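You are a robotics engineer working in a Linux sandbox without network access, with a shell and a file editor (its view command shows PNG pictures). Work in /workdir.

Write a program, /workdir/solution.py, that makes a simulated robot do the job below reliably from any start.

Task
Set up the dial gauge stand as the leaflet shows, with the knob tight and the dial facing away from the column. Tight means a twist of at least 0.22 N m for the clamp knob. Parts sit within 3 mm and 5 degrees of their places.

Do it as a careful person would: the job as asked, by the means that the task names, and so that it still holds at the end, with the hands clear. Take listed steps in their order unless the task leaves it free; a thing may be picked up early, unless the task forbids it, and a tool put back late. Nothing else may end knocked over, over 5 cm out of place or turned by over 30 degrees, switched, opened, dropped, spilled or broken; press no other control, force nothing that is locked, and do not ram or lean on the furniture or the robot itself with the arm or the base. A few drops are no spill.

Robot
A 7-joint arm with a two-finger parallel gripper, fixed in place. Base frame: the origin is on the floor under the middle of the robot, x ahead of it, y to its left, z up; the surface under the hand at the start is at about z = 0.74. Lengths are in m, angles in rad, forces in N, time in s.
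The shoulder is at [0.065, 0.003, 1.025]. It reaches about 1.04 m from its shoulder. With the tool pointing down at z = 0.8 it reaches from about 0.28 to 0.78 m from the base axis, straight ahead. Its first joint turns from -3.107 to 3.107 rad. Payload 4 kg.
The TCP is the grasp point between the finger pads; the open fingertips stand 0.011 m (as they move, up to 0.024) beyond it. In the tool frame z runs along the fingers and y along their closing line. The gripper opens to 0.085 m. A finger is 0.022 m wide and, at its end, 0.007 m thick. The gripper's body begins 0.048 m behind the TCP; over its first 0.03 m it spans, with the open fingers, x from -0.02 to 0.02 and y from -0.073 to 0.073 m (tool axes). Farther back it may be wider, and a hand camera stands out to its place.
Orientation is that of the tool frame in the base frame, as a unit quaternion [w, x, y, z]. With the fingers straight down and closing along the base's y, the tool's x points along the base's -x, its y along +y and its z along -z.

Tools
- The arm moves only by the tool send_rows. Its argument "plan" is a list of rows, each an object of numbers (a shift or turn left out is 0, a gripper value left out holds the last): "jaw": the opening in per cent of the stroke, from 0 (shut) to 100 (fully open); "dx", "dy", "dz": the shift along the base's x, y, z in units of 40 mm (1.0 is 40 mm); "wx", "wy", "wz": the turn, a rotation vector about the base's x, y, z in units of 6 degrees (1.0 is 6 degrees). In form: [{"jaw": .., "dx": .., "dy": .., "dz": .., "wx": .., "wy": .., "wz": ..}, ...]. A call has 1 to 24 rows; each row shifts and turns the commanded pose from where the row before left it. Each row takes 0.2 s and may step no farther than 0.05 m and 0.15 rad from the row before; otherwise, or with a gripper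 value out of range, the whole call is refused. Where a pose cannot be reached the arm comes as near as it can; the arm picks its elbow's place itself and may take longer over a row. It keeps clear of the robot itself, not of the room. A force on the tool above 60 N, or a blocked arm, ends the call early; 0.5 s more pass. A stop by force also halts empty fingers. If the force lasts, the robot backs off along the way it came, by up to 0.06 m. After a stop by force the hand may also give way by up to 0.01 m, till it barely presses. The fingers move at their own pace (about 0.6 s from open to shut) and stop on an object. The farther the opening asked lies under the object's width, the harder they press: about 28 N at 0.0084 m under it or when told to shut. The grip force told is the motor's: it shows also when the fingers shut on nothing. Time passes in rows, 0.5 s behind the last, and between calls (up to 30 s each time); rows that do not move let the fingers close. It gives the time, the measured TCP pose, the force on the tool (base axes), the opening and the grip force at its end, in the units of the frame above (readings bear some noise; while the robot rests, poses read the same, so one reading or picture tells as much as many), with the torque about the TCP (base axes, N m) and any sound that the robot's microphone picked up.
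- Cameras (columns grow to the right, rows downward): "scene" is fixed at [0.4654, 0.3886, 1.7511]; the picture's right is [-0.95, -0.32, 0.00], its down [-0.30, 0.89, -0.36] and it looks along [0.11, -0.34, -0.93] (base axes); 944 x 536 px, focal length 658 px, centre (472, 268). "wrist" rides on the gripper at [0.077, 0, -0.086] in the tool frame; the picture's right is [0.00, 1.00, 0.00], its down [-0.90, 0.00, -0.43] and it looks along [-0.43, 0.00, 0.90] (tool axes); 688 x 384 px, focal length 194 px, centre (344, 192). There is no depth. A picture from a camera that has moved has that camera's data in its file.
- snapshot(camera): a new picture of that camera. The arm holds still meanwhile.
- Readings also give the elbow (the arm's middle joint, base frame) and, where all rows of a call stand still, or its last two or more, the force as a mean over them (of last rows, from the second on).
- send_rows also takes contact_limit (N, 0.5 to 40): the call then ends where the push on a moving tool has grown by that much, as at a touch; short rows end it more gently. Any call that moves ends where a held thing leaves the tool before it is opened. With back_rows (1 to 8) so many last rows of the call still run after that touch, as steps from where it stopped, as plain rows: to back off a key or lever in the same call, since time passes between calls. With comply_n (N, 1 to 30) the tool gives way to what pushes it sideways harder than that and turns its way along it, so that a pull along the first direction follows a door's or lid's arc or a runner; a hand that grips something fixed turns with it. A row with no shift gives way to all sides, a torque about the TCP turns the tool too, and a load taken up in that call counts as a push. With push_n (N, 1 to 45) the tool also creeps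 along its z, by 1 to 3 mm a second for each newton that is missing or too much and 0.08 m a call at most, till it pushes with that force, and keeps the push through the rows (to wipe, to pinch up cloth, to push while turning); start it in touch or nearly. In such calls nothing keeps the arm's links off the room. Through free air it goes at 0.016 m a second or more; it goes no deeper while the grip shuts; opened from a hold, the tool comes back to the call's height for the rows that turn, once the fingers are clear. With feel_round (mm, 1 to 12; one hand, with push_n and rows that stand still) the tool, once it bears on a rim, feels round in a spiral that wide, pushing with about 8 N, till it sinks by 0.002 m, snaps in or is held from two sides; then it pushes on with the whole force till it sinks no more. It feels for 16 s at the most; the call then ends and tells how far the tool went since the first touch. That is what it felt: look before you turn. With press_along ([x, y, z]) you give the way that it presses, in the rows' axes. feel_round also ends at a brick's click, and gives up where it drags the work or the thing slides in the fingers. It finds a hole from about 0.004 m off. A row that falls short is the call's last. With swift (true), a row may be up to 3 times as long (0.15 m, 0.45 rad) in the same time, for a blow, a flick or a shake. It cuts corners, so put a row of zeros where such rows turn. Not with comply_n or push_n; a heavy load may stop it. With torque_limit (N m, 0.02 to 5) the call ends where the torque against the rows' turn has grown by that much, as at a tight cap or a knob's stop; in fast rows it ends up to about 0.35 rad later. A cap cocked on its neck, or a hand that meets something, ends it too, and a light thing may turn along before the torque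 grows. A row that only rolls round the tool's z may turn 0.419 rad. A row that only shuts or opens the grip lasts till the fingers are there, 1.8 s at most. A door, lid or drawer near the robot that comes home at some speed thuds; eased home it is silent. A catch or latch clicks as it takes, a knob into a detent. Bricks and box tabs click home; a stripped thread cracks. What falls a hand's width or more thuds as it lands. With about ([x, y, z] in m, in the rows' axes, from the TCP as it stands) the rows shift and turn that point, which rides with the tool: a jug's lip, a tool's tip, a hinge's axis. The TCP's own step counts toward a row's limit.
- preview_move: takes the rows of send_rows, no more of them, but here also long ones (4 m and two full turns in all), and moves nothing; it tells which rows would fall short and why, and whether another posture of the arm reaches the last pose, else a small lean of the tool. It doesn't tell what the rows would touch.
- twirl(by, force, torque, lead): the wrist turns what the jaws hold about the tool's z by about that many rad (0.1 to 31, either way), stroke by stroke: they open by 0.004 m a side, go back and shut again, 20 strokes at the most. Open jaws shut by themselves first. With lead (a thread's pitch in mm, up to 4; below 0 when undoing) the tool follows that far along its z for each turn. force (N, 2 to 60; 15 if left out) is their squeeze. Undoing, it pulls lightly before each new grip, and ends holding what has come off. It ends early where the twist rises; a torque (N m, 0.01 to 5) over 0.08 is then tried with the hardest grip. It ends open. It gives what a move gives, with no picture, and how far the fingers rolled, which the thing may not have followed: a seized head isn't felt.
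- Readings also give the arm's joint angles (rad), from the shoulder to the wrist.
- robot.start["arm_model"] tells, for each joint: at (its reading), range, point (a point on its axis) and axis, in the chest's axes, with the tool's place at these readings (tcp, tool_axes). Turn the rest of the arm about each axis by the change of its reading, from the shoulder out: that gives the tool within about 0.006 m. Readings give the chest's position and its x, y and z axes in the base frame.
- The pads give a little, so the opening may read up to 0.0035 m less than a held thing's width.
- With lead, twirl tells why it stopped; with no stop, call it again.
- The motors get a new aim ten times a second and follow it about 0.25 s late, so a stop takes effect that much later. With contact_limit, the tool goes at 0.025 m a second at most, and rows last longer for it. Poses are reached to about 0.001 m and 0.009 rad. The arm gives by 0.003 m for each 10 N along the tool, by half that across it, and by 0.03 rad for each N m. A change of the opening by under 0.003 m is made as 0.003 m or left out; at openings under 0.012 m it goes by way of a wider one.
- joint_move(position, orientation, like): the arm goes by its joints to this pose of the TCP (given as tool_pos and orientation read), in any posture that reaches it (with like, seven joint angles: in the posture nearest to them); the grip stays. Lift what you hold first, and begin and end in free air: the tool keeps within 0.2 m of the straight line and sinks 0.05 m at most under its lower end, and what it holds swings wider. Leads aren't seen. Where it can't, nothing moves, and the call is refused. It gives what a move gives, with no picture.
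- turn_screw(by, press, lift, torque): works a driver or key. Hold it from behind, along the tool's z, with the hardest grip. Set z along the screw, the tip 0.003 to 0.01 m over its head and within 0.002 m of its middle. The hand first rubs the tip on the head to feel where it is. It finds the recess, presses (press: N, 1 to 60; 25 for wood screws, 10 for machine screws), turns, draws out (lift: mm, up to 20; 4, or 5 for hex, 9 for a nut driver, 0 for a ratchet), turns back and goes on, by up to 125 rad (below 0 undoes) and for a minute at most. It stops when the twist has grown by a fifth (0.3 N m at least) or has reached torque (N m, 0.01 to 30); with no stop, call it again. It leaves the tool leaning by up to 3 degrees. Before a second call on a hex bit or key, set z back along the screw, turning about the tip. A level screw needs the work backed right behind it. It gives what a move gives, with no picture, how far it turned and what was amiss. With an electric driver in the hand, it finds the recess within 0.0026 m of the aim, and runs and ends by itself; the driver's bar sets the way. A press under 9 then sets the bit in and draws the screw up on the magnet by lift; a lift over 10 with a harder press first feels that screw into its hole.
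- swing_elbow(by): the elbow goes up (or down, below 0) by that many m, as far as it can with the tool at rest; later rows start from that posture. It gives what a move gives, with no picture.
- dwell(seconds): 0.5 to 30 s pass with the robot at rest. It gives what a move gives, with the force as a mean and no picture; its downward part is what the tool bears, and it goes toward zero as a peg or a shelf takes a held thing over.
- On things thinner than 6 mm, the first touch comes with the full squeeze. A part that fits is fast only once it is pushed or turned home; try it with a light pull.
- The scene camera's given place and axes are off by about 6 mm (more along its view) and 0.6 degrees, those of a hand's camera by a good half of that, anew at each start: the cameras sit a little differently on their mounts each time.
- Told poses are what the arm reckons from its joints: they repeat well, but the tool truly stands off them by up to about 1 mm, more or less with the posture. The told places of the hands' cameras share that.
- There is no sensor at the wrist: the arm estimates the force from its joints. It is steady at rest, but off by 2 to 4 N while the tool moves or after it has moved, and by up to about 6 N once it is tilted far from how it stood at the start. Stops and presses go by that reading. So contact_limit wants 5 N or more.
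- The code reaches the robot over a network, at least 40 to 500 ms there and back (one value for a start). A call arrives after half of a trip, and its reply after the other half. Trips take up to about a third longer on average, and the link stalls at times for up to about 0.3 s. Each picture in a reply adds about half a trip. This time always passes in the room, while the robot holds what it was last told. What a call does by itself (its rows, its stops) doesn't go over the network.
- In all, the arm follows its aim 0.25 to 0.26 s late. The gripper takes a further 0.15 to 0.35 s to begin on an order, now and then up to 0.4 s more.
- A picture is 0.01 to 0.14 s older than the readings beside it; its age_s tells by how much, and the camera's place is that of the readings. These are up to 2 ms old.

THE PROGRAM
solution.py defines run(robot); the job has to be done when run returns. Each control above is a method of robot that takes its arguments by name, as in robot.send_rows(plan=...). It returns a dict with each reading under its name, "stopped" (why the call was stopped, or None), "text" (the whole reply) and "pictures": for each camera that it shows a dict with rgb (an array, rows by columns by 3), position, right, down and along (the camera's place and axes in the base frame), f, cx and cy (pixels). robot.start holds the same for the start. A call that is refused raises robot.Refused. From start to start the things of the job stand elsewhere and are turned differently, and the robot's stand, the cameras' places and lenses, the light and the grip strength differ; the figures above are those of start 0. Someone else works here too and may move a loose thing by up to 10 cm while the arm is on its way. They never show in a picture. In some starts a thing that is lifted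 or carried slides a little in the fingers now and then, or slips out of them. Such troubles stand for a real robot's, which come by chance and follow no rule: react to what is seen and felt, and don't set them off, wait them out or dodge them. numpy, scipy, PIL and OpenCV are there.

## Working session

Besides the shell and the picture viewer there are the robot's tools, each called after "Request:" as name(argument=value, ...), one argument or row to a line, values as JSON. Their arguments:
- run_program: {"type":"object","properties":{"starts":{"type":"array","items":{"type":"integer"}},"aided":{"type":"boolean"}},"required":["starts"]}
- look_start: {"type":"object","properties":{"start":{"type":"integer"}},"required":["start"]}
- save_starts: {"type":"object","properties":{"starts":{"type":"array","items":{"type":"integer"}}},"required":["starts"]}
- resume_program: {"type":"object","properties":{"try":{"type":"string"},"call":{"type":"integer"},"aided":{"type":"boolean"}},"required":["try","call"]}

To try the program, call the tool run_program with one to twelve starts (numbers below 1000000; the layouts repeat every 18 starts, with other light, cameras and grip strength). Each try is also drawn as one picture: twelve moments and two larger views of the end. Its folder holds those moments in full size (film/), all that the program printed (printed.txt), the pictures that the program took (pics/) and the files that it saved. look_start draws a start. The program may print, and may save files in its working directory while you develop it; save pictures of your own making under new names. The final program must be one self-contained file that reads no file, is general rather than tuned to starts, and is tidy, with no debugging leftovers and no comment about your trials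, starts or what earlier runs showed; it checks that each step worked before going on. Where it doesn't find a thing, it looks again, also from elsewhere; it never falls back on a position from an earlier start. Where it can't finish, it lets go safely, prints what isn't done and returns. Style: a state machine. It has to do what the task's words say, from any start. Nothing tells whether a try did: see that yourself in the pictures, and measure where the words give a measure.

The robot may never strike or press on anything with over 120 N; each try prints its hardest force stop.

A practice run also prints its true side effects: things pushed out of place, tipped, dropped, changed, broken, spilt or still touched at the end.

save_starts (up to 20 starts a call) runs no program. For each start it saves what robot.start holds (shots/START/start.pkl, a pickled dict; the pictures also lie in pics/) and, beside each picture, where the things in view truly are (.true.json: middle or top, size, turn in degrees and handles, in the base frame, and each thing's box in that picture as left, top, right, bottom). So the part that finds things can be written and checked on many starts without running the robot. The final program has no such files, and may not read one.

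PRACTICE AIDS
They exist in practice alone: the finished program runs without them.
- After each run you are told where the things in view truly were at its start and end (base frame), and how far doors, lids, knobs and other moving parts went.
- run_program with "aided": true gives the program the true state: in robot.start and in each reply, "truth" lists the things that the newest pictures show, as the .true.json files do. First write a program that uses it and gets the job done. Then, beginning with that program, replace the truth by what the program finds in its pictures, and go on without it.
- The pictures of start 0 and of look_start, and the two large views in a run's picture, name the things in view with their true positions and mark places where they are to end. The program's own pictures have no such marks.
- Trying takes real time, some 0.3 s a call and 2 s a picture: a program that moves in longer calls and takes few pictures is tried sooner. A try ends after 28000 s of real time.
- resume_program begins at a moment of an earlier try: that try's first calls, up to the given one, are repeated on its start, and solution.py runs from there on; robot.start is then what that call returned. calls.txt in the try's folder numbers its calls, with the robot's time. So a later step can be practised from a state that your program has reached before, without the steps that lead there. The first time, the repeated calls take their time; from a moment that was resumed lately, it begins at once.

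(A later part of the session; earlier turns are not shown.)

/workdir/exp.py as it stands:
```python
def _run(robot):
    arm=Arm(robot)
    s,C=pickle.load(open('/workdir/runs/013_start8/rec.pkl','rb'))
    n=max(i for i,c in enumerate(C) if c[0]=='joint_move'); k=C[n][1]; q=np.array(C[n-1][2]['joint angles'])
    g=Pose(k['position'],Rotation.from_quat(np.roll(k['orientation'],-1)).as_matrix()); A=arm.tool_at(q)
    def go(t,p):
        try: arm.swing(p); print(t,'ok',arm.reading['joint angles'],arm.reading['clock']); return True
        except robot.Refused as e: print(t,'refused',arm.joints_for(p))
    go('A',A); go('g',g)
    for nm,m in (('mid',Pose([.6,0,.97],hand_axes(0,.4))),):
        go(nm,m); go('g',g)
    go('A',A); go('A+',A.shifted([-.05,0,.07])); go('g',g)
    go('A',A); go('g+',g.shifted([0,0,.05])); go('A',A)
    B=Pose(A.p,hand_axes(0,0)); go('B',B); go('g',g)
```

```bash
cd /workdir && ls && wc -l src/* && cat build.py && cat src/a_geometry.py src/b_things.py
```

```text
build.py
col1.py
dv.py
ed.py
exp.py
geo1.py
geo2.py
geo3.py
geo4.py
geo5.py
lib0.py
mont.py
ov.py
pics
rp.py
runs
shots
solution.py
src
start0
t_aim.py
t_det.py
t_fing.py
t_kin.py
t_plan.py
t_slide.py
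tt.py
v
vis0.py
vis1.py
x1.npy
  180 src/a_geometry.py
  101 src/b_things.py
  311 src/c_vision.py
   87 src/d_arm.py
  139 src/e_plan.py
  287 src/f_job.py
   76 src/z_dev.py
 1181 total
import sys,glob,re
mode=sys.argv[1]
src=''.join(open(f).read() for f in sorted(glob.glob('/workdir/src/[a-y]_*.py')))
if mode=='final':
    src=''.join(l for l in src.splitlines(True) if not re.match(r'\s*(note|draw)\(',l))
else:
    dev=open('/workdir/src/z_dev.py').read()
    if len(sys.argv)>3: dev=dev.replace('REPLAY = None','REPLAY = (%r, %d)'%('/workdir/runs/'+sys.argv[2],int(sys.argv[3])))
    src+=dev
    if mode=='exp': src+=open('/workdir/exp.py').read()
    if mode=='replay':
        import os,shutil; shutil.rmtree('/tmp/rp',ignore_errors=True); os.makedirs('/tmp/rp')
        exec(compile(src.replace('OUT = "."','OUT = "/tmp/rp"'),'solution','exec'),globals()); run(None); sys.exit()
open('/workdir/solution.py','w').write(src); compile(src,'s','exec')
"""Set up the dial gauge stand as its leaflet shows.

The hand camera finds every part by colour and shape and then fits a model of the part to the
edges in the picture. A state machine takes the parts in the leaflet's order: find, plan, pick,
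carry, align, seat, check. Lengths are in m, angles in rad, forces in N.
"""
import itertools
from collections import Counter, namedtuple
from enum import Enum

import cv2
import numpy as np
from scipy.spatial.transform import Rotation

# ---------------------------------------------------------------------------- geometry

X, Y, Z = np.eye(3)
TOOL_DOWN = np.diag([1.0, -1.0, -1.0])


def turn(vector):
    return cv2.Rodrigues(np.asarray(vector, float))[0]


def turn_vector(matrix):
    return Rotation.from_matrix(matrix).as_rotvec()


def wrap(angle):
    return (angle + np.pi) % (2 * np.pi) - np.pi


def norm(vectors):
    return np.linalg.norm(vectors, axis=-1)


def ramp(values, low, high):
    return np.clip((values - low) / (high - low), 0, 1)


def grid(*axes):
    return np.stack(np.meshgrid(*axes, indexing="ij"), -1).reshape(-1, len(axes))


class Pose:
    """A place p and an orientation R."""

    def __init__(self, p=(0, 0, 0), R=np.eye(3)):
        self.p, self.R = np.array(p, float), np.array(R, float)

    def __mul__(self, other):
        return Pose(self.p + self.R @ other.p, self.R @ other.R)

    def __call__(self, points):
        return np.asarray(points) @ self.R.T + self.p

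    def local(self, points):
        return (np.asarray(points) - self.p) @ self.R

    def inverse(self):
        return Pose(-self.p @ self.R, self.R.T)

    def shifted(self, by):
        return Pose(self.p + by, self.R)

    def turned(self, vector, about):
        spin = turn(vector)
        return Pose(about + spin @ (self.p - about), spin @ self.R)

    def nudged(self, step, frame):
        """Shifted by step[:3] and turned by step[3:], in the axes and about the origin of frame."""
        return self.turned(frame.R @ step[3:], frame.p).shifted(frame.R @ step[:3])


def hand_axes(yaw, lean=0.0):
    """The tool pointing down with its camera toward yaw, then leant so that it points that way."""
    return turn(yaw * Z) @ turn(-lean * Y) @ TOOL_DOWN


def circle(centre, radius, step):
    """Points on a level circle and their tangents."""
    angles = np.linspace(0, 2 * np.pi, max(12, int(2 * np.pi * radius / step)), endpoint=False)
    out = np.c_[np.cos(angles), np.sin(angles), 0 * angles]
    return centre + radius * out, np.cross(Z, out)


def segment(a, b, step):
    """Points on a straight line and their tangents."""
    count = max(2, int(norm(b - a) / step))
    share = (np.arange(count)[:, None] + 0.5) / count
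    return a + share * (b - a), np.tile((b - a) / norm(b - a), (count, 1))


class Solid:
    """A box, or a cylinder about its z, with a tone that names its colour."""

    def __init__(self, pose, half, is_round, tone=None):
        self.pose, self.half, self.is_round, self.tone = pose, np.array(half), is_round, tone

    def placed(self, pose):
        return Solid(pose * self.pose, self.half, self.is_round, self.tone)

    def distance(self, points):
        local = np.abs(self.pose.local(points))
        if self.is_round:
            over = np.stack([norm(local[..., :2]), local[..., 2]], -1) - self.half[1:]
        else:
            over = local - self.half
        return norm(np.maximum(over, 0)) + np.minimum(over.max(-1), 0)

    def hides(self, eye, points, grown=-3e-4):
        """Which of the points lie in or behind the solid, as seen from eye."""
        start, half = self.pose.local(eye), self.half + grown
        way = self.pose.local(points) - start + 1e-12
        a, b = (-half - start) / way, (half - start) / way
        enter, leave = np.minimum(a, b).max(-1), np.maximum(a, b).min(-1)
        if self.is_round:
            square = (way[..., :2] ** 2).sum(-1)
            middle = -way[..., :2] @ start[:2] / square
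            reach = np.sqrt(np.maximum(middle ** 2 - (start[:2] @ start[:2] - half[0] ** 2) / square, 0))
            enter, leave = np.maximum(enter, middle - reach), np.minimum(leave, middle + reach)
        return (enter < leave) & (enter < 1) & (leave > 0)

    def edges(self, eye, step):
        """The solid's edges and, for a cylinder, the two flanks that eye sees as its outline."""
        radius, height = self.half[0], self.half[2] * Z
        if self.is_round:
            start = self.pose.local(eye)
            spread = np.arccos(min(1, radius / (norm(start[:2]) + 1e-9)))
            flanks = [turn((np.arctan2(start[1], start[0]) + side * spread) * Z) @ X * radius
                      for side in (-1, 1)]
            curves = [circle(-height, radius, step), circle(height, radius, step)]
            curves += [segment(flank - height, flank + height, step) for flank in flanks]
        else:
            curves = [segment(np.roll([-1, u, v], k) * self.half, np.roll([1, u, v], k) * self.half, step)
                      for k in range(3) for u in (-1, 1) for v in (-1, 1)]
        return [(self.pose(points), tangents @ self.pose.R.T) for points, tangents in curves]

    def skin(self, step):
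        """Points all over the surface."""
        axes = [np.linspace(-h, h, int(2 * h / step) + 2) for h in self.half]
        if self.is_round:
            rims = [circle(z * Z, self.half[0], step)[0] for z in axes[2]]
            return self.pose(np.vstack(rims + [np.outer(axes[2][[0, -1]], Z)]))
        points = grid(*axes)
        return self.pose(points[(np.abs(points) > self.half - 1e-9).any(1)])


def block(xs, ys, zs, tone=None):
    ends = np.sort([xs, ys, zs], axis=1) / 1000
    return Solid(Pose(ends.mean(1)), (ends[:, 1] - ends[:, 0]) / 2, False, tone)


def post(radius, zs, tone=None, x=0):
    return Solid(Pose(np.array([x, 0, np.mean(zs)]) / 1000),
                 np.array([radius, radius, (zs[1] - zs[0]) / 2]) / 1000, True, tone)


def rod(radius, xs, z, tone=None):
    return Solid(Pose(np.array([np.mean(xs), 0, z]) / 1000, turn(np.pi / 2 * Y)),
                 np.array([radius, radius, (xs[1] - xs[0]) / 2]) / 1000, True, tone)


def link(half_width, a, b):
    """A finger's link between the joints a and b, which are given as (y, z)."""
    a, b = np.r_[0, a] / 1000, np.r_[0, b] / 1000
    return Solid(Pose((a + b) / 2, turn(np.arctan2((b - a)[2], (b - a)[1]) * X)),
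                 [half_width / 1000, norm(b - a) / 2 + 0.006, 0.0065], False)


def clearance(points, solids):
    """For each set of points (the last axis but one), the least distance to the solids."""
    least = np.full(points.shape[:-2], 1.0)
    low, high = points.reshape(-1, 3).min(0), points.reshape(-1, 3).max(0)
    for solid in solids:
        if norm(solid.pose.p - np.clip(solid.pose.p, low, high)) < norm(solid.half) + 0.04:
            least = np.minimum(least, solid.distance(points).min(-1))
    return least


# ---------------------------------------------------------------------------- the things

class Thing:
    """A model: solids, and circles (x, z, radius, tone) on their faces, both given in mm.

    The origin lies under the thing as it rests the right way up. period is the turn about the
    vertical after which it looks the same, 0 for a round thing.
    """

    def __init__(self, name, solids, circles=(), period=0.0):
        self.name, self.solids, self.period = name, solids, period
        self.circles = [(np.array([x, 0, z]) / 1000, r / 1000, tone) for x, z, r, tone in circles]
        self.skin = np.vstack([solid.skin(0.008) for solid in solids])
        self.middle = solids[0].pose.p

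    def placed(self, pose):
        return [solid.placed(pose) for solid in self.solids]

    def edges(self, eye, step):
        """The points on edges that the thing itself does not hide from eye, and their tangents."""
        curves = [curve for solid in self.solids for curve in solid.edges(eye, step)]
        curves += [circle(centre, radius, step) for centre, radius, _ in self.circles]
        points, tangents = (np.vstack(each) for each in zip(*curves))
        seen = ~np.any([solid.hides(eye, points) for solid in self.solids], 0)
        return points[seen], tangents[seen]


class Part(Thing):
    """A thing to be fitted. All figures are in mm.

    seat is its place (x, z) on the base and entry how far above that it first engages. The fingers
    take it by its width at one of the holds (x, z), with their tips one of the depths beyond that.
    """

    def __init__(self, name, solids, circles=(), period=0.0, *, seat, entry, width, holds, depths, axes=np.eye(3)):
        super().__init__(name, solids, circles, period)
        self.seat = Pose(np.array([seat[0], 0, seat[1]]) / 1000, axes)
        self.entry, self.width, self.depths = entry / 1000, width / 1000, np.array(depths) / 1000
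        self.holds = [np.array([x, 0, z]) / 1000 for x, z in holds]


FULL = 2 * np.pi
STUB_X, COLUMN_X, PIN_X = -32, 28, 54

BASE = Thing("granite base", [
    block((-69.7, 69.7), (-75, 75), (3, 39.6), "granite"), post(5, (39.6, 47.2), "steel", STUB_X),
    post(10, (39.6, 112.2), "steel", COLUMN_X), post(4, (112.2, 120.3), "steel", COLUMN_X),
    post(4, (39.6, 107.2), "steel", PIN_X)], period=FULL)
REST = Thing("gauge rest", [block((-50, 50), (-22, 22), (0, 54), "white")], period=np.pi)
LEAFLET = Thing("leaflet", [Solid(Pose([0.0491, 0, 0.1322], turn(0.349 * Y)), [0.001, 0.21, 0.141],
                                  False, "paper")], period=FULL)
ANVIL = Part("grooved anvil", [post(22, (0, 13.1), "steel")],
             seat=(STUB_X, 40), entry=8, width=44, holds=[(0, 7)], depths=(4.5, 3, 1.5, 0, -1.5))
CYLINDER = Part("setting cylinder", [post(12.5, (0, 19.6), "steel")],
                seat=(STUB_X, 54), entry=0, width=25, holds=[(0, 10)], depths=(6.5, 4, 2, 0))
SLEEVE = Part("height sleeve", [post(16, (0, 51.8), "steel")], [(0, z, 10.4, "hole") for z in (0, 51.8)],
              seat=(COLUMN_X, 40), entry=73, width=32, holds=[(0, 36), (0, 26)], depths=(12, 8, 4))
BRACKET = Part("gauge bracket", [block((-76, 38), (-18, 18), (0, 21.6), "blue")],
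               [(x, z, r, "hole") for x, r in ((0, 10.3), (26, 4.2), (-60, 7.1)) for z in (0, 21.6)], FULL,
               seat=(COLUMN_X, 92), entry=21, width=36, holds=[(x, 11) for x in (-8, -20, 8, -35, -50)],
               depths=(7.5, 5, 2.5))
KNOB = Part("clamp knob", [post(17.3, (9, 21.8), "black"), post(11.5, (0, 9), "black")],
            seat=(COLUMN_X, 114), entry=7, width=36, holds=[(0, 15.5)], depths=(9, 6))
BUSH = Part("flanged bush", [post(11, (20, 27.8), "brass"), post(7, (0, 20), "brass")], [(0, 27.8, 4.5, "hole")],
            seat=(STUB_X, 94), entry=20, width=22, holds=[(0, 24)], depths=(2, 0.5, -1))
GAUGE = Part("dial gauge", [
    post(27.6, (0, 19.7), "white"), rod(4, (20, 55.5), 9.5, "rod"), rod(1.5, (55.5, 80), 9.5, "rod"),
    rod(4, (-37, -20), 9.5, "rod"), rod(6, (20, 32), 9.5, "rod")], [(0, 19.7, 25.4, "white")], FULL,
    seat=(STUB_X + 9.5, 154), entry=23.5, width=55.4, holds=[(0, 10)], depths=(7, 5, 3, 1),
    axes=np.array([-Z, -Y, -X]).T)
PARTS = [ANVIL, CYLINDER, SLEEVE, BRACKET, KNOB, BUSH, GAUGE]


def fingertip(opening):
    """How far the fingertips stand beyond the TCP: they swing forward as they shut."""
    return 0.011 + np.sqrt(0.05715 ** 2 - (opening / 2 - 0.005) ** 2) - 0.0431


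def gripper(opening):
    """The fingers, their links and the palm as solids in the tool frame."""
    gap, tip = 500 * opening, 1000 * fingertip(opening)
    solids = [block((-19, 19), (-24, 24), (-80, -49))]
    for side in (-1, 1):
        inner, outer = np.array([side * (gap + 7.5), tip - 44.5]), np.array([side * (gap + 25.5), tip - 51])
        crank = np.array([side * 62, -87 + 1.7 * (tip - 11)])
        solids += [block((-11.2, 11.2), (side * gap, side * (gap + 7.5)), (tip - 38, tip)),
                   block((-8, 8), (side * (gap + 7), side * (gap + 13)), (tip - 38, tip - 12)),
                   link(19.5, inner, [side * 13, -77.5]), link(8, inner, outer), link(14, outer, crank)]
    return solids


HAND_BODY = [post(43, (-200, -80)), post(50, (-360, -200)), block((62, 105), (-17, 17), (-123, -77)),
             block((0, 99), (-48, 48), (-166, -127)), block((-61, -30), (-26, 26), (-136, -80))]
HAND_BODY_SKIN = np.vstack([solid.skin(0.02) for solid in HAND_BODY])


def hand_skin(opening):
    """Points all over the hand, in the tool frame."""
    return np.vstack([solid.skin(0.012) for solid in gripper(opening)] + [HAND_BODY_SKIN])
```

```bash
cd /workdir && cat src/c_vision.py src/d_arm.py
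```

```text
# ---------------------------------------------------------------------------- vision

CAMERA_ON_TOOL = Pose([0.0773, 0.0, -0.0858], turn(-0.445 * Y) @ np.array([[0, -1, 0], [1, 0, 0], [0, 0, 1]]))


class View:
    """A picture of the hand camera. mount is the camera's error on its mount, shared by all views."""

    def __init__(self, picture, mount, tool, opening):
        axes = np.array([picture["right"], picture["down"], picture["along"]], float).T
        self.told = Pose(picture["position"], Rotation.from_matrix(axes).as_matrix())
        self.focal, self.centre = picture["f"], np.array([picture["cx"], picture["cy"]]) - 0.5
        self.mount, self.tool = mount, tool
        rgb = np.asarray(picture["rgb"], np.float32)
        self.size = np.array(rgb.shape[1::-1])
        self.image = cv2.GaussianBlur(rgb * (140 / max(np.median(rgb), 1)), (0, 0), 0.6)
        self.fingers = [solid.placed(tool) for solid in gripper(opening)]
        self.free = ~self.covered(self.fingers + [HAND_BODY[0].placed(tool)], 3)
        self.tones = self.find_tones()

    @property
    def camera(self):
        return self.told * Pose(self.mount[:3], turn(self.mount[3:]))

    def pixels(self, points, camera=None):
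        local = (camera or self.camera).local(points)
        return self.centre + self.focal * local[..., :2] / np.maximum(local[..., 2:], 0.004)

    def sample(self, image, pixels, order=cv2.INTER_LINEAR):
        """The image at these pixels, 0 outside."""
        flat = np.clip(pixels, -9, 9999).astype(np.float32).reshape(-1, 2)
        rows = np.resize(flat, (len(flat) // 1024 + 1, 1024, 2))
        values = cv2.remap(image, rows[..., 0], rows[..., 1], order).reshape(-1, *image.shape[2:])
        return values[:len(flat)].reshape(pixels.shape[:-1] + image.shape[2:])

    def covered(self, solids, margin):
        """The pixels that these solids cover."""
        mask = np.zeros(self.size[::-1], np.uint8)
        camera = self.camera
        for solid in solids:
            points = solid.skin(0.008 if solid.is_round else 0.03)
            points = points[camera.local(points)[:, 2] > 0.015]
            if len(points) > 2:
                cv2.fillConvexPoly(mask, cv2.convexHull(np.rint(self.pixels(points)).astype(np.int32)), 1)
        return cv2.dilate(mask, np.ones((2 * margin + 1,) * 2, np.uint8)) > 0

    def find_tones(self):
        """For each tone, how well each pixel fits it, judged against the green bench around it."""
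        log = np.log(cv2.GaussianBlur(self.image, (0, 0), 0.6) + 8)
        red, green, blue = log.transpose(2, 0, 1)
        colour = np.dstack([log.mean(2), green - (red + blue) / 2, blue - red])
        calm = cv2.GaussianBlur(colour, (0, 0), 2)
        neutral = np.median(calm[..., 1][~self.free])
        green = max(np.percentile(calm[..., 1][self.free], 75) - neutral, 0.04)
        greenest = self.free & (calm[..., 1] > neutral + 0.45 * green)
        usual = np.median(calm[greenest], 0) if greenest.any() else np.array([5, neutral + green, 0])
        bench = (greenest & (np.abs(calm[..., 2] - usual[2]) < 0.12)).astype(np.float32)[..., None]

        def around(image):
            small = cv2.resize(image, None, fx=1 / 8, fy=1 / 8, interpolation=cv2.INTER_AREA)
            return cv2.resize(cv2.GaussianBlur(small, (0, 0), 3), tuple(self.size.tolist()))

        local = (around(calm * bench) + 0.01 * usual) / (around(bench)[..., None] + 0.01)
        light, greener, bluer = (colour - local).astype(np.float32).transpose(2, 0, 1)
        is_blue, is_brass = ramp(bluer, 0.17, 0.3), ramp(-bluer, 0.15, 0.25)
        plain = (1 - is_blue) * (1 - is_brass)
        grey = ramp(-greener / np.maximum(local[..., 1] - neutral, 0.04), 0.3, 0.62).astype(np.float32)
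        bench = plain * (1 - grey) * ramp(light, -1.1, -0.8) * ramp(-light, -0.3, -0.18)
        return {"bench": bench, "blue": is_blue, "brass": is_brass, "hole": ramp(-light, 0.1, 0.4),
                "black": plain * (1 - bench) * ramp(-light, 0.15, 0.45),
                "granite": plain * (1 - bench) * ramp(-light, -0.25, 0.0),
                "steel": plain * (1 - bench) * ramp(light, -0.5, -0.25),
                "white": plain * (1 - bench) * ramp(light, 0.0, 0.2),
                "rod": np.maximum(1 - bench, ramp(np.abs(light), 0.1, 0.25)), "paper": 1 - bench}

    def seen_edges(self, thing, pose, blockers, step):
        """The thing's edge points (in its own frame) and tangents that this view can show."""
        eye = self.camera.p
        points, tangents = thing.edges(pose.local(eye), step)
        placed = pose(points)
        pixels = self.pixels(placed)
        seen = ((pixels > 6) & (pixels < self.size - 7)).all(1) & (self.camera.local(placed)[:, 2] > 0.02)
        for solid in self.fingers + list(blockers):
            seen &= ~solid.hides(eye, placed, 0.0006)
        along = self.pixels(pose(points + 1e-4 * tangents)) - pixels
        seen &= norm(along) * norm(placed - eye) > 0.3e-4 * self.focal
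        return points[seen], tangents[seen]

    def normals(self, points, tangents):
        along = self.pixels(points + 1e-4 * tangents) - self.pixels(points)
        return along[..., ::-1] * [-1, 1] / (norm(along)[..., None] + 1e-12)

    def nearest_edges(self, points, tangents, reach):
        """Where the picture has an edge across each point, that way across, and how clear it is."""
        pixels, normals = self.pixels(points), self.normals(points, tangents)
        offsets = np.arange(-reach - 1, reach + 1.01, 0.25)
        line = pixels[:, None] + offsets[:, None] * normals[:, None]
        profile = sum(self.sample(self.image, line + k * normals[:, None, ::-1] * [1, -1], cv2.INTER_CUBIC)
                      for k in (-1, 0, 1)) / 3
        slope = norm(profile[:, 4:] - profile[:, :-4])
        before, here, after, offsets = slope[:, :-2], slope[:, 1:-1], slope[:, 2:], offsets[3:-3]
        merit = here * (here >= before) * (here > after) * np.exp(-0.5 * (offsets / reach) ** 2)
        best = np.arange(len(points)), merit.argmax(1)
        bend = np.minimum((before - 2 * here + after)[best], -1e-6)
        found = offsets[best[1]] + 0.125 * (before - after)[best] / bend
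        return pixels + found[:, None] * normals, normals, (merit[best] > 0) * ramp(here[best], 3, 15)

    def edge_match(self, points, tangents):
        """How well the picture's edges follow each set of points, from 0 to 1."""
        pixels, normals = self.pixels(points), self.normals(points, tangents)
        across = norm(self.sample(self.image, pixels + normals) - self.sample(self.image, pixels - normals))
        beside = normals[..., ::-1] * [1, -1]
        along = norm(self.sample(self.image, pixels + beside) - self.sample(self.image, pixels - beside))
        return (np.maximum(across - along, 0) / (across + 15)).mean(-1)


def fit(views, thing, pose, spread, frame=None, blockers=(), reaches=(4, 3, 2, 1.5, 1.5), mount_spread=None):
    """Fit the thing's edges to the views; return its pose and the share of edge points that agree.

    spread tells how far the pose may be off in the six ways of frame (0 holds one fast). With
    mount_spread, the camera's mount is fitted too.
    """
    frame = frame or Pose(pose(thing.middle))
    spread = np.r_[spread, np.zeros(6) if mount_spread is None else mount_spread]
    free = np.flatnonzero(spread)
    mount, change, share = views[0].mount, np.zeros(12), 0.0
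    first_mount = mount.copy()
    for reach in reaches:
        now, matches = pose.nudged(change[:6], frame), []
        for view in views:
            step = 2.5 * norm(now.p - view.camera.p) / view.focal
            points, tangents = view.seen_edges(thing, now, blockers, step)
            if len(points):
                matches.append((view, points) + view.nearest_edges(now(points), tangents @ now.R.T, reach))
        if sum(len(match[1]) for match in matches) < 10:
            return now, 0.0

        def misses(trial):
            moved, shifted = pose.nudged(trial[:6], frame), first_mount + trial[6:]
            on_mount = Pose(shifted[:3], turn(shifted[3:]))
            return np.concatenate([((view.pixels(moved(points), view.told * on_mount) - found) * normals).sum(1)
                                   for view, points, found, normals, _ in matches])

        clear = np.concatenate([match[4] for match in matches])
        miss, step = misses(change), np.zeros(len(free))
        slopes = np.array([misses(change + 1e-6 * np.eye(12)[k]) - miss for k in free]).T / 1e-6
        for _ in range(8):
            weight = clear / (1 + ((miss + slopes @ step) / (0.3 * reach)) ** 2) ** 2 / 0.5 ** 2
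            step = -np.linalg.solve(slopes.T * weight @ slopes + np.diag(spread[free] ** -2.0),
                                    slopes.T @ (weight * miss) + change[free] / spread[free] ** 2)
        change[free] += step
        mount[:] = first_mount + change[6:]
        share = np.mean((np.abs(miss + slopes @ step) < 0.7) * ramp(clear, 0, 0.3))
    return pose.nudged(change[:6], frame), share


def best_match(view, thing, poses, blockers=()):
    """Of poses that lie near each other, the one whose edges the view shows best."""
    middle = poses[len(poses) // 2]
    points, tangents = view.seen_edges(thing, middle, blockers, 3 * norm(middle.p - view.camera.p) / view.focal)
    if len(points) < 10:
        return middle
    return poses[view.edge_match(np.array([pose(points) for pose in poses]),
                                 np.array([tangents @ pose.R.T for pose in poses])).argmax()]


class Pattern:
    """How a thing looks from above as it rests: points that show its tones, and points around it."""

    def __init__(self, thing, resting):
        self.thing, self.resting = thing, resting
        self.period = thing.period if abs(resting.R[2, 2]) > 0.9 else FULL
        skin = resting(thing.skin)
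        low, high = skin.min(0), skin.max(0)
        self.step = max(0.0025, np.sqrt(np.prod((high - low)[:2])) / 16)
        plan = grid(*[np.arange(low[k] - 0.012, high[k] + 0.012, self.step / 2) for k in (0, 1)])
        heights = np.linspace(low[2], high[2], 40)
        columns = np.dstack([np.repeat(plan[:, None], len(heights), 1), np.tile(heights, (len(plan), 1))])
        top, foot, gap = -np.ones(len(plan)), np.ones(len(plan)), np.ones(len(plan))
        tones = np.full(len(plan), "", object)
        for solid in thing.placed(resting):
            distance = solid.distance(columns)
            inside = distance < 1e-4
            highest = np.where(inside, heights, -1).max(1)
            tones[highest > top] = solid.tone
            top, foot = np.maximum(top, highest), np.minimum(foot, np.where(inside, heights, 1).min(1))
            gap = np.minimum(gap, distance.min(1))
        points = np.c_[plan, top]
        for centre, radius, tone in thing.circles:
            tones[(norm(resting.local(points) - centre) < radius) & (resting.R[2, 2] ** 2 > 0.9)] = tone
        shuffled = np.random.default_rng(0).permutation
        inner = np.flatnonzero(top >= 0)
        self.inner = []
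        for tone in sorted(set(tones[inner])):
            chosen = shuffled(inner[tones[inner] == tone])
            self.inner.append((tone, points[chosen[:max(12, int(60 * len(chosen) / len(inner)))]]))
        self.inner.sort(key=lambda group: -len(group[1]))
        outer = shuffled(np.flatnonzero((gap > 0.002) & (gap < 0.004 + self.step / 2)))[:48]
        nearest = inner[norm(plan[outer, None] - plan[inner]).argmin(1)]
        self.outer, self.outward = plan[outer], plan[outer] - plan[nearest]
        self.heights = foot[nearest], top[nearest]

    def score(self, views, masks, places, level, ground):
        """How well the views show the thing at each place (x, y, yaw), with the tone ground around it."""
        cos, sin = np.cos(places[:, 2:]), np.sin(places[:, 2:])

        def spun(points):
            return np.dstack([cos * points[:, 0] - sin * points[:, 1], sin * points[:, 0] + cos * points[:, 1]])

        def placed(points, heights):
            flat = spun(points) + places[:, None, :2]
            return np.dstack([flat, np.broadcast_to(level + heights, flat.shape[:2])])

        inner = [(tone, placed(points, points[:, 2])) for tone, points in self.inner]
        sums, shown = np.zeros((2, 2, len(places))), np.zeros(len(places))
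        for view, mask in zip(views, masks):
            way = np.c_[places[:, :2], np.full(len(places), level)] - view.camera.p
            steep = -way[:, 2] / norm(way)
            near = steep > 0.5
            if not near.any():
                continue

            def seen(tone, points):
                return view.sample(np.dstack([tone * mask, mask]), view.pixels(points[near])).sum(1).T

            facing = (spun(self.outward) * way[:, None, :2]).sum(2) < 0
            around = view.tones[ground] if ground else 1 - view.tones[self.inner[0][0]]
            inside = sum(seen(view.tones[tone], points) for tone, points in inner)
            outside = seen(around, placed(self.outer, np.where(facing, *self.heights)))
            sums[:, :, near] += np.array([inside, outside]) * steep[near] ** 4
            shown[near] = np.maximum(shown[near], inside[1] / sum(points.shape[1] for _, points in inner))
        return np.prod(sums[:, 0] / (sums[:, 1] + 1e-6), 0) * ramp(shown, 0.35, 0.7)

    def likely_places(self, views, masks, level, ground, centre, radius):
        """The places around centre that are worth scoring: the thing's main tone with ground near it."""
        tone, points = self.inner[0]
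        anchor = points.mean(0)
        spots = grid(*[np.arange(c - radius, c + radius, self.step) for c in centre[:2]], [level + anchor[2]])
        spots = spots[norm((spots - centre)[:, :2]) <= radius]
        rim = circle(0, norm(self.outer - anchor[:2]).max(), 1)[0]
        worth = np.zeros(len(spots), bool)
        for view, mask in zip(views, masks):
            way = spots - view.camera.p
            nearby = cv2.blur(view.tones[tone] * mask, (7, 7))
            hits = np.flatnonzero((way[:, 2] < -0.5 * norm(way)) & (view.sample(nearby, view.pixels(spots)) > 0.3))
            if ground and len(hits):
                hits = hits[view.sample(view.tones[ground], view.pixels(spots[hits, None] + rim)).mean(1) > 0.3]
            worth[hits] = True
        yaws = np.arange(0, self.period, np.pi / 12) if self.period else np.zeros(1)
        return np.vstack([np.c_[(spots[worth] - turn(yaw * Z) @ anchor)[:, :2], np.full(worth.sum(), yaw)]
                          for yaw in yaws])

    def search(self, views, known, level, ground, centre, radius):
        """The thing's likeliest pose around centre, and its merit from 0 to 1. known are other solids."""
        masks = [(view.free & ~view.covered(known, 1)).astype(np.float32) for view in views]
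        places = self.likely_places(views, masks, level, ground, centre, radius)
        scores = np.concatenate([self.score(views, masks, some, level, ground)
                                 for some in np.array_split(places, len(places) // 4000 + 1)])
        best = 0.0, None
        for _ in range(4):
            if not len(scores) or scores.max() < max(0.25, 0.8 * best[0]):
                break
            place = places[scores.argmax()]
            scores[(norm(places[:, :2] - place[:2]) < 0.02) & (np.abs(wrap(places[:, 2] - place[2])) < 0.6)] = 0
            steps = np.linspace(-1, 1, 5)
            finer = place + grid(steps * self.step, steps * self.step, steps * 0.18 if self.period else [0])
            place = finer[self.score(views, masks, finer, level, ground).argmax()]
            pose = Pose([*place[:2], level], turn(place[2] * Z)) * self.resting
            close = closest_views(views, pose(self.thing.middle), 2)
            pose, share = fit(close, self.thing, pose, [0.004, 0.004, 0, 0, 0, 0.15 * bool(self.period)],
                              blockers=known)
            flat = pose * self.resting.inverse()
            place = np.array([[*flat.p[:2], np.arctan2(flat.R[1, 0], flat.R[0, 0])]])
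            merit = self.score(views, masks, place, level, ground)[0] * (0.5 + 0.5 * ramp(share, 0.2, 0.8))
            best = max(best, (merit, pose), key=lambda entry: entry[0])
        return best


def closest_views(views, point, count):
    """The views that show the point best: from near, and clear of the fingers."""
    def shows(view):
        near = view.pixels(point + circle(0, 0.02, 1)[0])
        return (view.sample(view.free.astype(np.float32), near).mean() + 0.01) / norm(point - view.camera.p) ** 2

    ranked = sorted(views, key=shows, reverse=True)[:count]
    return [view for view in ranked if shows(view) > 0.5 * shows(ranked[0])]


def find_leaflet(views, level, base):
    """The pose of the leaflet that stands behind the base, by the bench in front of it and beside it."""
    up = LEAFLET.solids[0].pose.R[:, 2]
    across = np.outer(np.linspace(-0.2, 0.2, 11), Y)
    ends = [np.outer([0.02, 0.05, 0.08], up) + side * Y for side in (-1, 1)]
    groups = [("paper", across + 0.015 * up), ("bench", across - 0.012 * X)]
    groups += [(tone, end * [1, half, 1]) for end in ends for tone, half in (("paper", 0.2), ("bench", 0.225))]
    best = 0.4, None
    feet = grid(base[0] + np.arange(0.06, 0.4, 0.008), base[1] + np.arange(-0.3, 0.3, 0.012), [level])
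    for yaw in np.arange(-0.7, 0.71, 0.05):
        score = np.ones(len(feet))
        for tone, points in groups:
            points = feet[:, None] + points @ turn(yaw * Z).T
            sums = sum(view.sample(np.dstack([view.tones[tone] * view.free, view.free]), view.pixels(points)).sum(1)
                       for view in views)
            score *= sums[:, 0] / (sums[:, 1] + 0.1)
        best = max(best, (score.max(), Pose(feet[score.argmax()], turn(yaw * Z))), key=lambda entry: entry[0])
    if best[1] is None:
        return None
    return fit(closest_views(views, best[1].p, 3), LEAFLET, best[1], [0.01, 0.01, 0, 0, 0, 0.05],
               reaches=(8, 5, 3, 2))[0]


# ---------------------------------------------------------------------------- the arm

class Arm:
    """The robot's controls in terms of poses, and a model of its joints with the elbow up."""

    def __init__(self, robot):
        self.robot, self.reading = robot, robot.start
        model = robot.start["arm_model"]
        points = np.array(model["point"] + [model["tcp"]]) + robot.start["chest position"]
        self.shoulder = np.r_[points[0, :2], points[1, 2]]
        self.links = norm(np.diff(points[1::2], axis=0))
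        self.mount = np.zeros(6)
        self.aim = self.tool            # the commanded pose, from which rows go on

    @property
    def tool(self):
        return Pose(self.reading["tool_pos"], Rotation.from_quat(np.roll(self.reading["orientation"], -1)).as_matrix())

    @property
    def opening(self):
        return self.reading["width"]

    @property
    def force(self):
        return np.array(self.reading["force"])

    def tool_at(self, joints):
        upper = turn(joints[0] * Z) @ turn(joints[1] * Y)
        fore = upper @ turn(-joints[2] * Z) @ turn(joints[3] * Y)
        hand = fore @ turn(-joints[4] * Z) @ turn(joints[5] * Y) @ turn((np.pi - joints[6]) * Z)
        return Pose(self.shoulder + self.links @ [upper[:, 2], fore[:, 2], hand[:, 2]], hand)

    def joints_for(self, tool):
        upper, fore, hand = self.links
        wrist = tool.p - hand * tool.R[:, 2] - self.shoulder
        elbow = np.arccos(np.clip((wrist @ wrist - upper ** 2 - fore ** 2) / (2 * upper * fore), -1, 1))
        swing = np.arctan2(wrist[1], wrist[0])
        lift = np.arctan2(norm(wrist[:2]), wrist[2]) - np.arctan2(fore * np.sin(elbow), upper + fore * np.cos(elbow))
        rest = (turn(swing * Z) @ turn((lift + elbow) * Y)).T @ tool.R @ turn(np.pi * Z)
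        side = 1 if rest[0, 2] >= 0 else -1
        return np.array([swing, lift, 0, elbow, -np.arctan2(side * rest[1, 2], side * rest[0, 2]),
                         side * np.arccos(np.clip(rest[2, 2], -1, 1)),
                         -np.arctan2(side * rest[2, 1], -side * rest[2, 0])])

    def strain(self, tool):
        """How awkward the pose is for the arm: near 0 at ease, infinite out of reach."""
        _, _, _, elbow, _, bend, roll = np.abs(self.joints_for(tool))
        if not (0.4 < elbow < 2.45 and bend < 1.97 and roll < 2.85):
            return np.inf
        return ramp(-elbow, -0.7, -0.4) + 2 * ramp(-bend, -0.6, -0.1) + 0.1 * roll + ramp(roll, 2.4, 2.85)

    def swing_path(self, joints, goal):
        """The poses that the tool passes when the arm goes by its joints."""
        last = self.joints_for(goal)
        count = 3 + int(np.abs(last - joints).max() / 0.15 + norm(self.tool_at(joints).p - goal.p) / 0.025)
        return [self.tool_at(each) for each in np.linspace(joints, last, count)]

    def do(self, control, **arguments):
        """Run a control; tell whether it ran to its end."""
        self.reading = getattr(self.robot, control)(**arguments)
        return not self.reading["stopped"]

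    def swing(self, goal):
        done = self.do("joint_move", position=goal.p.tolist(), like=self.joints_for(goal).tolist(),
                       orientation=np.roll(Rotation.from_matrix(goal.R).as_quat(), 1).tolist())
        self.aim = goal if done else self.tool
        return done

    def shift(self, by, spin=np.zeros(3), step=0.025, **options):
        """Shift and turn the tool in rows of at most step; tell whether it went all the way."""
        count = int(max(norm(by) / step, norm(spin) / 0.1)) + 1
        row = dict(zip(("dx", "dy", "dz", "wx", "wy", "wz"), (np.r_[by / 0.04, np.degrees(spin) / 6] / count).tolist()))
        done = all(self.do("send_rows", plan=[row] * min(24, count - sent), **options) for sent in range(0, count, 24))
        share = 1 if done else (self.tool.p - self.aim.p) @ by / (by @ by + 1e-12)
        self.aim = Pose(self.aim.p + share * by, turn(share * spin) @ self.aim.R)
        return done

    def move(self, goal, **options):
        return self.shift(goal.p - self.aim.p, turn_vector(goal.R @ self.aim.R.T), **options)

    def grip(self, opening):
        self.do("send_rows", plan=[{"jaw": float(np.clip(opening / 0.085 * 100, 0, 100))}])

    def look(self):
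        return View(self.robot.snapshot(camera="wrist")["pictures"]["wrist"], self.mount, self.tool, self.opening)
```

```bash
cd /workdir && cat src/e_plan.py src/z_dev.py
```

```text
# ---------------------------------------------------------------------------- planning

GAP = 0.012                 # how much wider than a part the fingers open
MARGIN = 0.02               # clearance on the way from place to place
TALLEST = 0.05              # on that way, everything stays above parts that have not been seen
Plan = namedtuple("Plan", "cost grip goal")         # the tool in the part's frame; where the part goes


class Setback(Exception):
    """A step did not work."""


def line(a, b):
    return [a.shifted(share * (b.p - a.p)) for share in np.linspace(0, 1, 2 + int(norm(b.p - a.p) / 0.012))]


def tilt(pose, upright=1):
    return np.arccos(np.clip(upright * pose.R[2, 2], -1, 1))


class Bench:
    """What is known of the bench, its level and the place of each thing, and the ways over it."""

    def __init__(self, arm):
        self.arm, self.level, self.places = arm, 0.74, {}

    def solids(self, *without):
        return [solid for thing, pose in self.places.items() if thing not in without for solid in thing.placed(pose)]

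    def room(self, poses, skin, part=None, floor=0.0):
        """The least clearance of the skin at these poses, from the bench and from all but the part."""
        points = np.array([pose(skin) for pose in poses])
        room = min(clearance(points, self.solids(part, LEAFLET)).min(), points[..., 2].min() - self.level - floor)
        if LEAFLET in self.places:
            room = min(room, clearance(points, LEAFLET.placed(self.places[LEAFLET])).min() - 0.012)
        return room

    def route(self, goal, skin, part):
        """The poses between which the arm can swing on its way to goal, with straight ways to them."""
        def ways_out(pose):
            inward = -pose.p * [1, 1, 0] / norm(pose.p[:2])
            least = min(self.room([pose], skin, part) - 0.002, 0.006)
            for up, back in itertools.product((0, 0.02, 0.04, 0.07, 0.1, 0.14, 0.2), (0, 0.04, 0.12)):
                out = pose.shifted(up * Z + back * inward)
                if ((up + back == 0 or self.arm.strain(out) < np.inf) and self.room([out], skin, part, TALLEST) > MARGIN
                        and self.room(line(pose, out), skin, part) > least):
                    yield up + back, out

        pairs = itertools.product(list(ways_out(self.arm.aim)), list(ways_out(goal)))
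        for (length, out), (_, into) in sorted(pairs, key=lambda pair: 1.2 * pair[0][0] + pair[1][0]):
            joints = self.arm.joints_for(out) if length else np.array(self.arm.reading["joint angles"])
            if self.room(self.arm.swing_path(joints, into), skin, part, TALLEST) > 0.8 * MARGIN:
                return out, into
        raise Setback("there is no clear way")

    def hover(self, part, pose, grip):
        """The tool above its grip, with the fingertips clear of the part."""
        tool = pose * grip
        tips = tool(fingertip(part.width + GAP) * Z + np.outer([-0.011, 0.011], X))
        return tool.shifted((pose(part.skin)[:, 2].max() + 0.012 - tips[:, 2].min()) * Z)

    def effort(self, tool):
        return self.arm.strain(tool) + tilt(tool, -1)

    def finger_room(self, part, pose, grip):
        """The clearance of the hand as it comes down round the part and shuts."""
        tool, hover = pose * grip, self.hover(part, pose, grip)
        skin = hand_skin(part.width + GAP)
        if self.arm.strain(hover) == np.inf or clearance(tool(skin), part.placed(pose)) < 0.002:
            return 0.0
        return min(self.room([tool], hand_skin(part.width), part), self.room(line(tool, hover), skin, part))

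    def plan(self, part, pose, goals):
        """The best way to take the part at pose to one of the goals, (cost, pose), or None."""
        def grip_at(axes, hold, depth):
            return Pose(hold - (fingertip(part.width) - depth) * axes[:, 2], axes)

        picks = []
        for yaw, lean in grid(np.radians(np.arange(0, 360, 180 if part is BRACKET else 15)),
                              np.radians(np.arange(-180, 180, 7.5))):
            axes = hand_axes(yaw, lean)
            if pose.R[2] @ axes[:, 2] < -0.55 and abs(pose.R[2] @ axes[:, 1]) < 0.1:
                picks += [(self.effort(pose * grip_at(axes, hold, part.depths[0])) + 0.15 * rank, axes, hold)
                          for rank, hold in enumerate(part.holds)]
        best = Plan(np.inf, None, None)
        for cost, axes, hold in sorted(picks, key=lambda pick: pick[0]):
            if cost >= best.cost:
                break
            for rank, depth in enumerate(part.depths):
                grip = grip_at(axes, hold, depth)
                drops = sorted(((cost + 0.1 * rank + extra + self.effort(goal * grip), goal)
                                for extra, goal in goals(grip)), key=lambda drop: drop[0])
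                drops = [drop for drop in drops if drop[0] < best.cost]
                room = self.finger_room(part, pose, grip) if drops else 0
                if room > 0.0018:
                    tight = 0.3 * ramp(-room, -0.0024, -0.0018)
                    best = next((Plan(total + tight, grip, goal) for total, goal in drops if total + tight < best.cost
                                 and self.finger_room(part, goal, grip) > 0.0015), best)
        return best if best.grip else None

    def seat(self, part):
        return self.places[BASE] * part.seat

    def plan_fitting(self, part, pose):
        """The best way to take the part from pose straight to its seat, or None."""
        seat = self.seat(part)
        most_tilt = {GAUGE: 1.6, KNOB: 0.01}.get(part, 0.6)

        def goals(grip):
            if tilt(seat * grip, -1) > most_tilt:
                return []
            if part.period:
                return [(0, seat)]
            facing = np.arctan2(-grip.R[0, 1], grip.R[1, 1]) + np.pi
            return [(0.5 * abs(yaw), seat * Pose(R=turn((yaw - facing) * Z))) for yaw in (0, -0.5, 0.5, -1, 1, -1.6, 1.6)]

        return self.plan(part, pose, goals)

    def plan_parking(self, part, pose, views):
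        """The best way to set the part down where it can be taken to its seat from, or None."""
        spots = grid(np.arange(0.4, 0.72, 0.02), np.arange(-0.4, 0.5, 0.02), [self.level])
        patch = spots[:, None] + np.vstack([circle(0, radius, 0.03)[0] for radius in (0.03, 0.07)])
        seen = sum(view.sample(np.dstack([view.tones["bench"] * view.free, view.free]), view.pixels(patch)).sum(1)
                   for view in views)
        room = np.min([solid.distance(spots + 0.01 * Z) for solid in self.solids(part)], 0)
        merit = (np.minimum(room, 0.12) - 0.1 * norm(spots - pose.p) - 0.3 * np.abs(norm(spots[:, :2]) - 0.56)
                 + 0.1 * np.minimum(seen[:, 0] / (seen[:, 1] + 1), 0.85))
        spot = spots[merit.argmax()]
        goals = []
        for yaw in np.arange(0, FULL, np.pi / 6):
            goal = Pose(spot, turn(yaw * Z))
            goal = goal.shifted(spot - goal(part.middle * [1, 1, 0]))
            if self.room([goal.shifted(0.012 * Z)], part.skin, part) > 0.01:
                onward = self.plan_fitting(part, goal) if part.period else Plan(0, None, None)
                if onward:
                    goals.append((onward.cost, goal))
        return self.plan(part, pose, lambda grip: goals)




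# ---- development only
import json, os, pickle, time, traceback
np.set_printoptions(precision=2, suppress=True, linewidth=200)
REPLAY = None
EXP = None
JOB = []
_init = Job.__init__
def _init2(s, r): JOB.append(s); _init(s, r)
Job.__init__ = _init2
OUT = "."
_calls = []
def _fmt(a):
    if isinstance(a, Pose):
        return "P[%.4f %.4f %.4f|x %s z %s]" % (*a.p, a.R[:, 0].round(2), a.R[:, 2].round(2))
    if isinstance(a, (float, np.floating)): return "%.4g" % a
    if isinstance(a, (list, tuple)): return "[" + " ".join(map(_fmt, a)) + "]"
    return str(a)
def note(*a):
    with open(OUT + "/log.txt", "a") as f: f.write("%d " % len(_calls) + " ".join(map(_fmt, a)) + "\n")
def draw(name, v, items, k=3, pad=25):
    os.makedirs(OUT + "/ov", exist_ok=True)
    P = [pose(v.seen_edges(t, pose, [s for u, q in items if u is not t for s in u.placed(q)], 3 * norm(pose.p - v.camera.p) / v.focal)[0]) for t, pose in items]
    uv = v.pixels(np.vstack(P + [items[0][1].p[None]]))
    a = np.clip(uv.min(0) - pad, 0, v.size - 20).astype(int); b = np.clip(uv.max(0) + pad, a + 10, v.size).astype(int)
    im = cv2.resize(np.clip(v.image, 0, 255).astype(np.uint8)[a[1]:b[1], a[0]:b[0], ::-1], None, fx=k, fy=k, interpolation=cv2.INTER_CUBIC)
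    for q in (uv - a + .5) * k - .5:
        x, y = np.rint(q).astype(int)
        if 0 <= y < im.shape[0] - 1 and 0 <= x < im.shape[1] - 1: im[y:y + 2, x:x + 2] = (0, 0, 255)
    cv2.imwrite(OUT + "/ov/%03d_%s.jpg" % (len(_calls), name), im)
def _slim(r):
    r = dict(r)
    if "pictures" in r: r["pictures"] = {k: {**p, "rgb": cv2.imencode(".png", np.asarray(p["rgb"]))[1]} for k, p in r["pictures"].items()}
    return r
def _fat(r):
    r = dict(r)
    if "pictures" in r: r["pictures"] = {k: {**p, "rgb": cv2.imdecode(p["rgb"], 1)} for k, p in r["pictures"].items()}
    return r
class Done(BaseException): pass
class Recorder:
    def __init__(self, robot, replay):
        self.robot, self.old = robot, []
        self.Refused = robot.Refused if robot else type("Refused", (Exception,), {})
        if replay:
            start, calls = pickle.load(open(replay[0] + "/rec.pkl", "rb"))
            self.start, self.old = _fat(start), calls[:replay[1]]
        else: self.start = robot.start
    def __getattr__(self, name):
        def call(**k):
            n = len(_calls)
            if n < len(self.old):
                if self.old[n][0] != name: note("MISMATCH", name, self.old[n][0]); raise Done()
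                r = self.old[n][2]; _calls.append(self.old[n]); r = _fat(r) if isinstance(r, dict) else self.Refused(r)
            else:
                if not self.robot: raise Done()
                if EXP and not self.__dict__.get("in_exp"):
                    self.in_exp = True; EXP(JOB[0]); raise Done()
                try: r = getattr(self.robot, name)(**k); _calls.append((name, k, _slim(r)))
                except self.Refused as e: r = e; _calls.append((name, k, str(e)))
            if isinstance(r, Exception): note("  REFUSED", name, str(r)); raise r
            if name != "snapshot":
                rows = k.get("plan") or []
                s = np.array([sum(w.get(a, 0) for w in rows) for a in ("dx", "dy", "dz")]) * 40
                note("  .", name, "%dx%s" % (len(rows), s.round(1)) if rows else "", {a: b for a, b in k.items() if a not in ("plan", "position", "orientation", "like")} or "",
                     r.get("tool_pos"), "F", r.get("force"), "w", r.get("width"), r.get("finger_force"), "t", r.get("clock"), r.get("stopped") or "")
            return r
        return call
_run = run
def run(robot):
    rec = Recorder(robot, REPLAY); t = time.process_time()
    try: _run(rec)
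    except Done: pass
    except Exception: note(traceback.format_exc()); print(traceback.format_exc()[-600:])
    note("cpu", time.process_time() - t)
    if robot: pickle.dump((_slim(rec.start), _calls), open(OUT + "/rec.pkl", "wb"))
```

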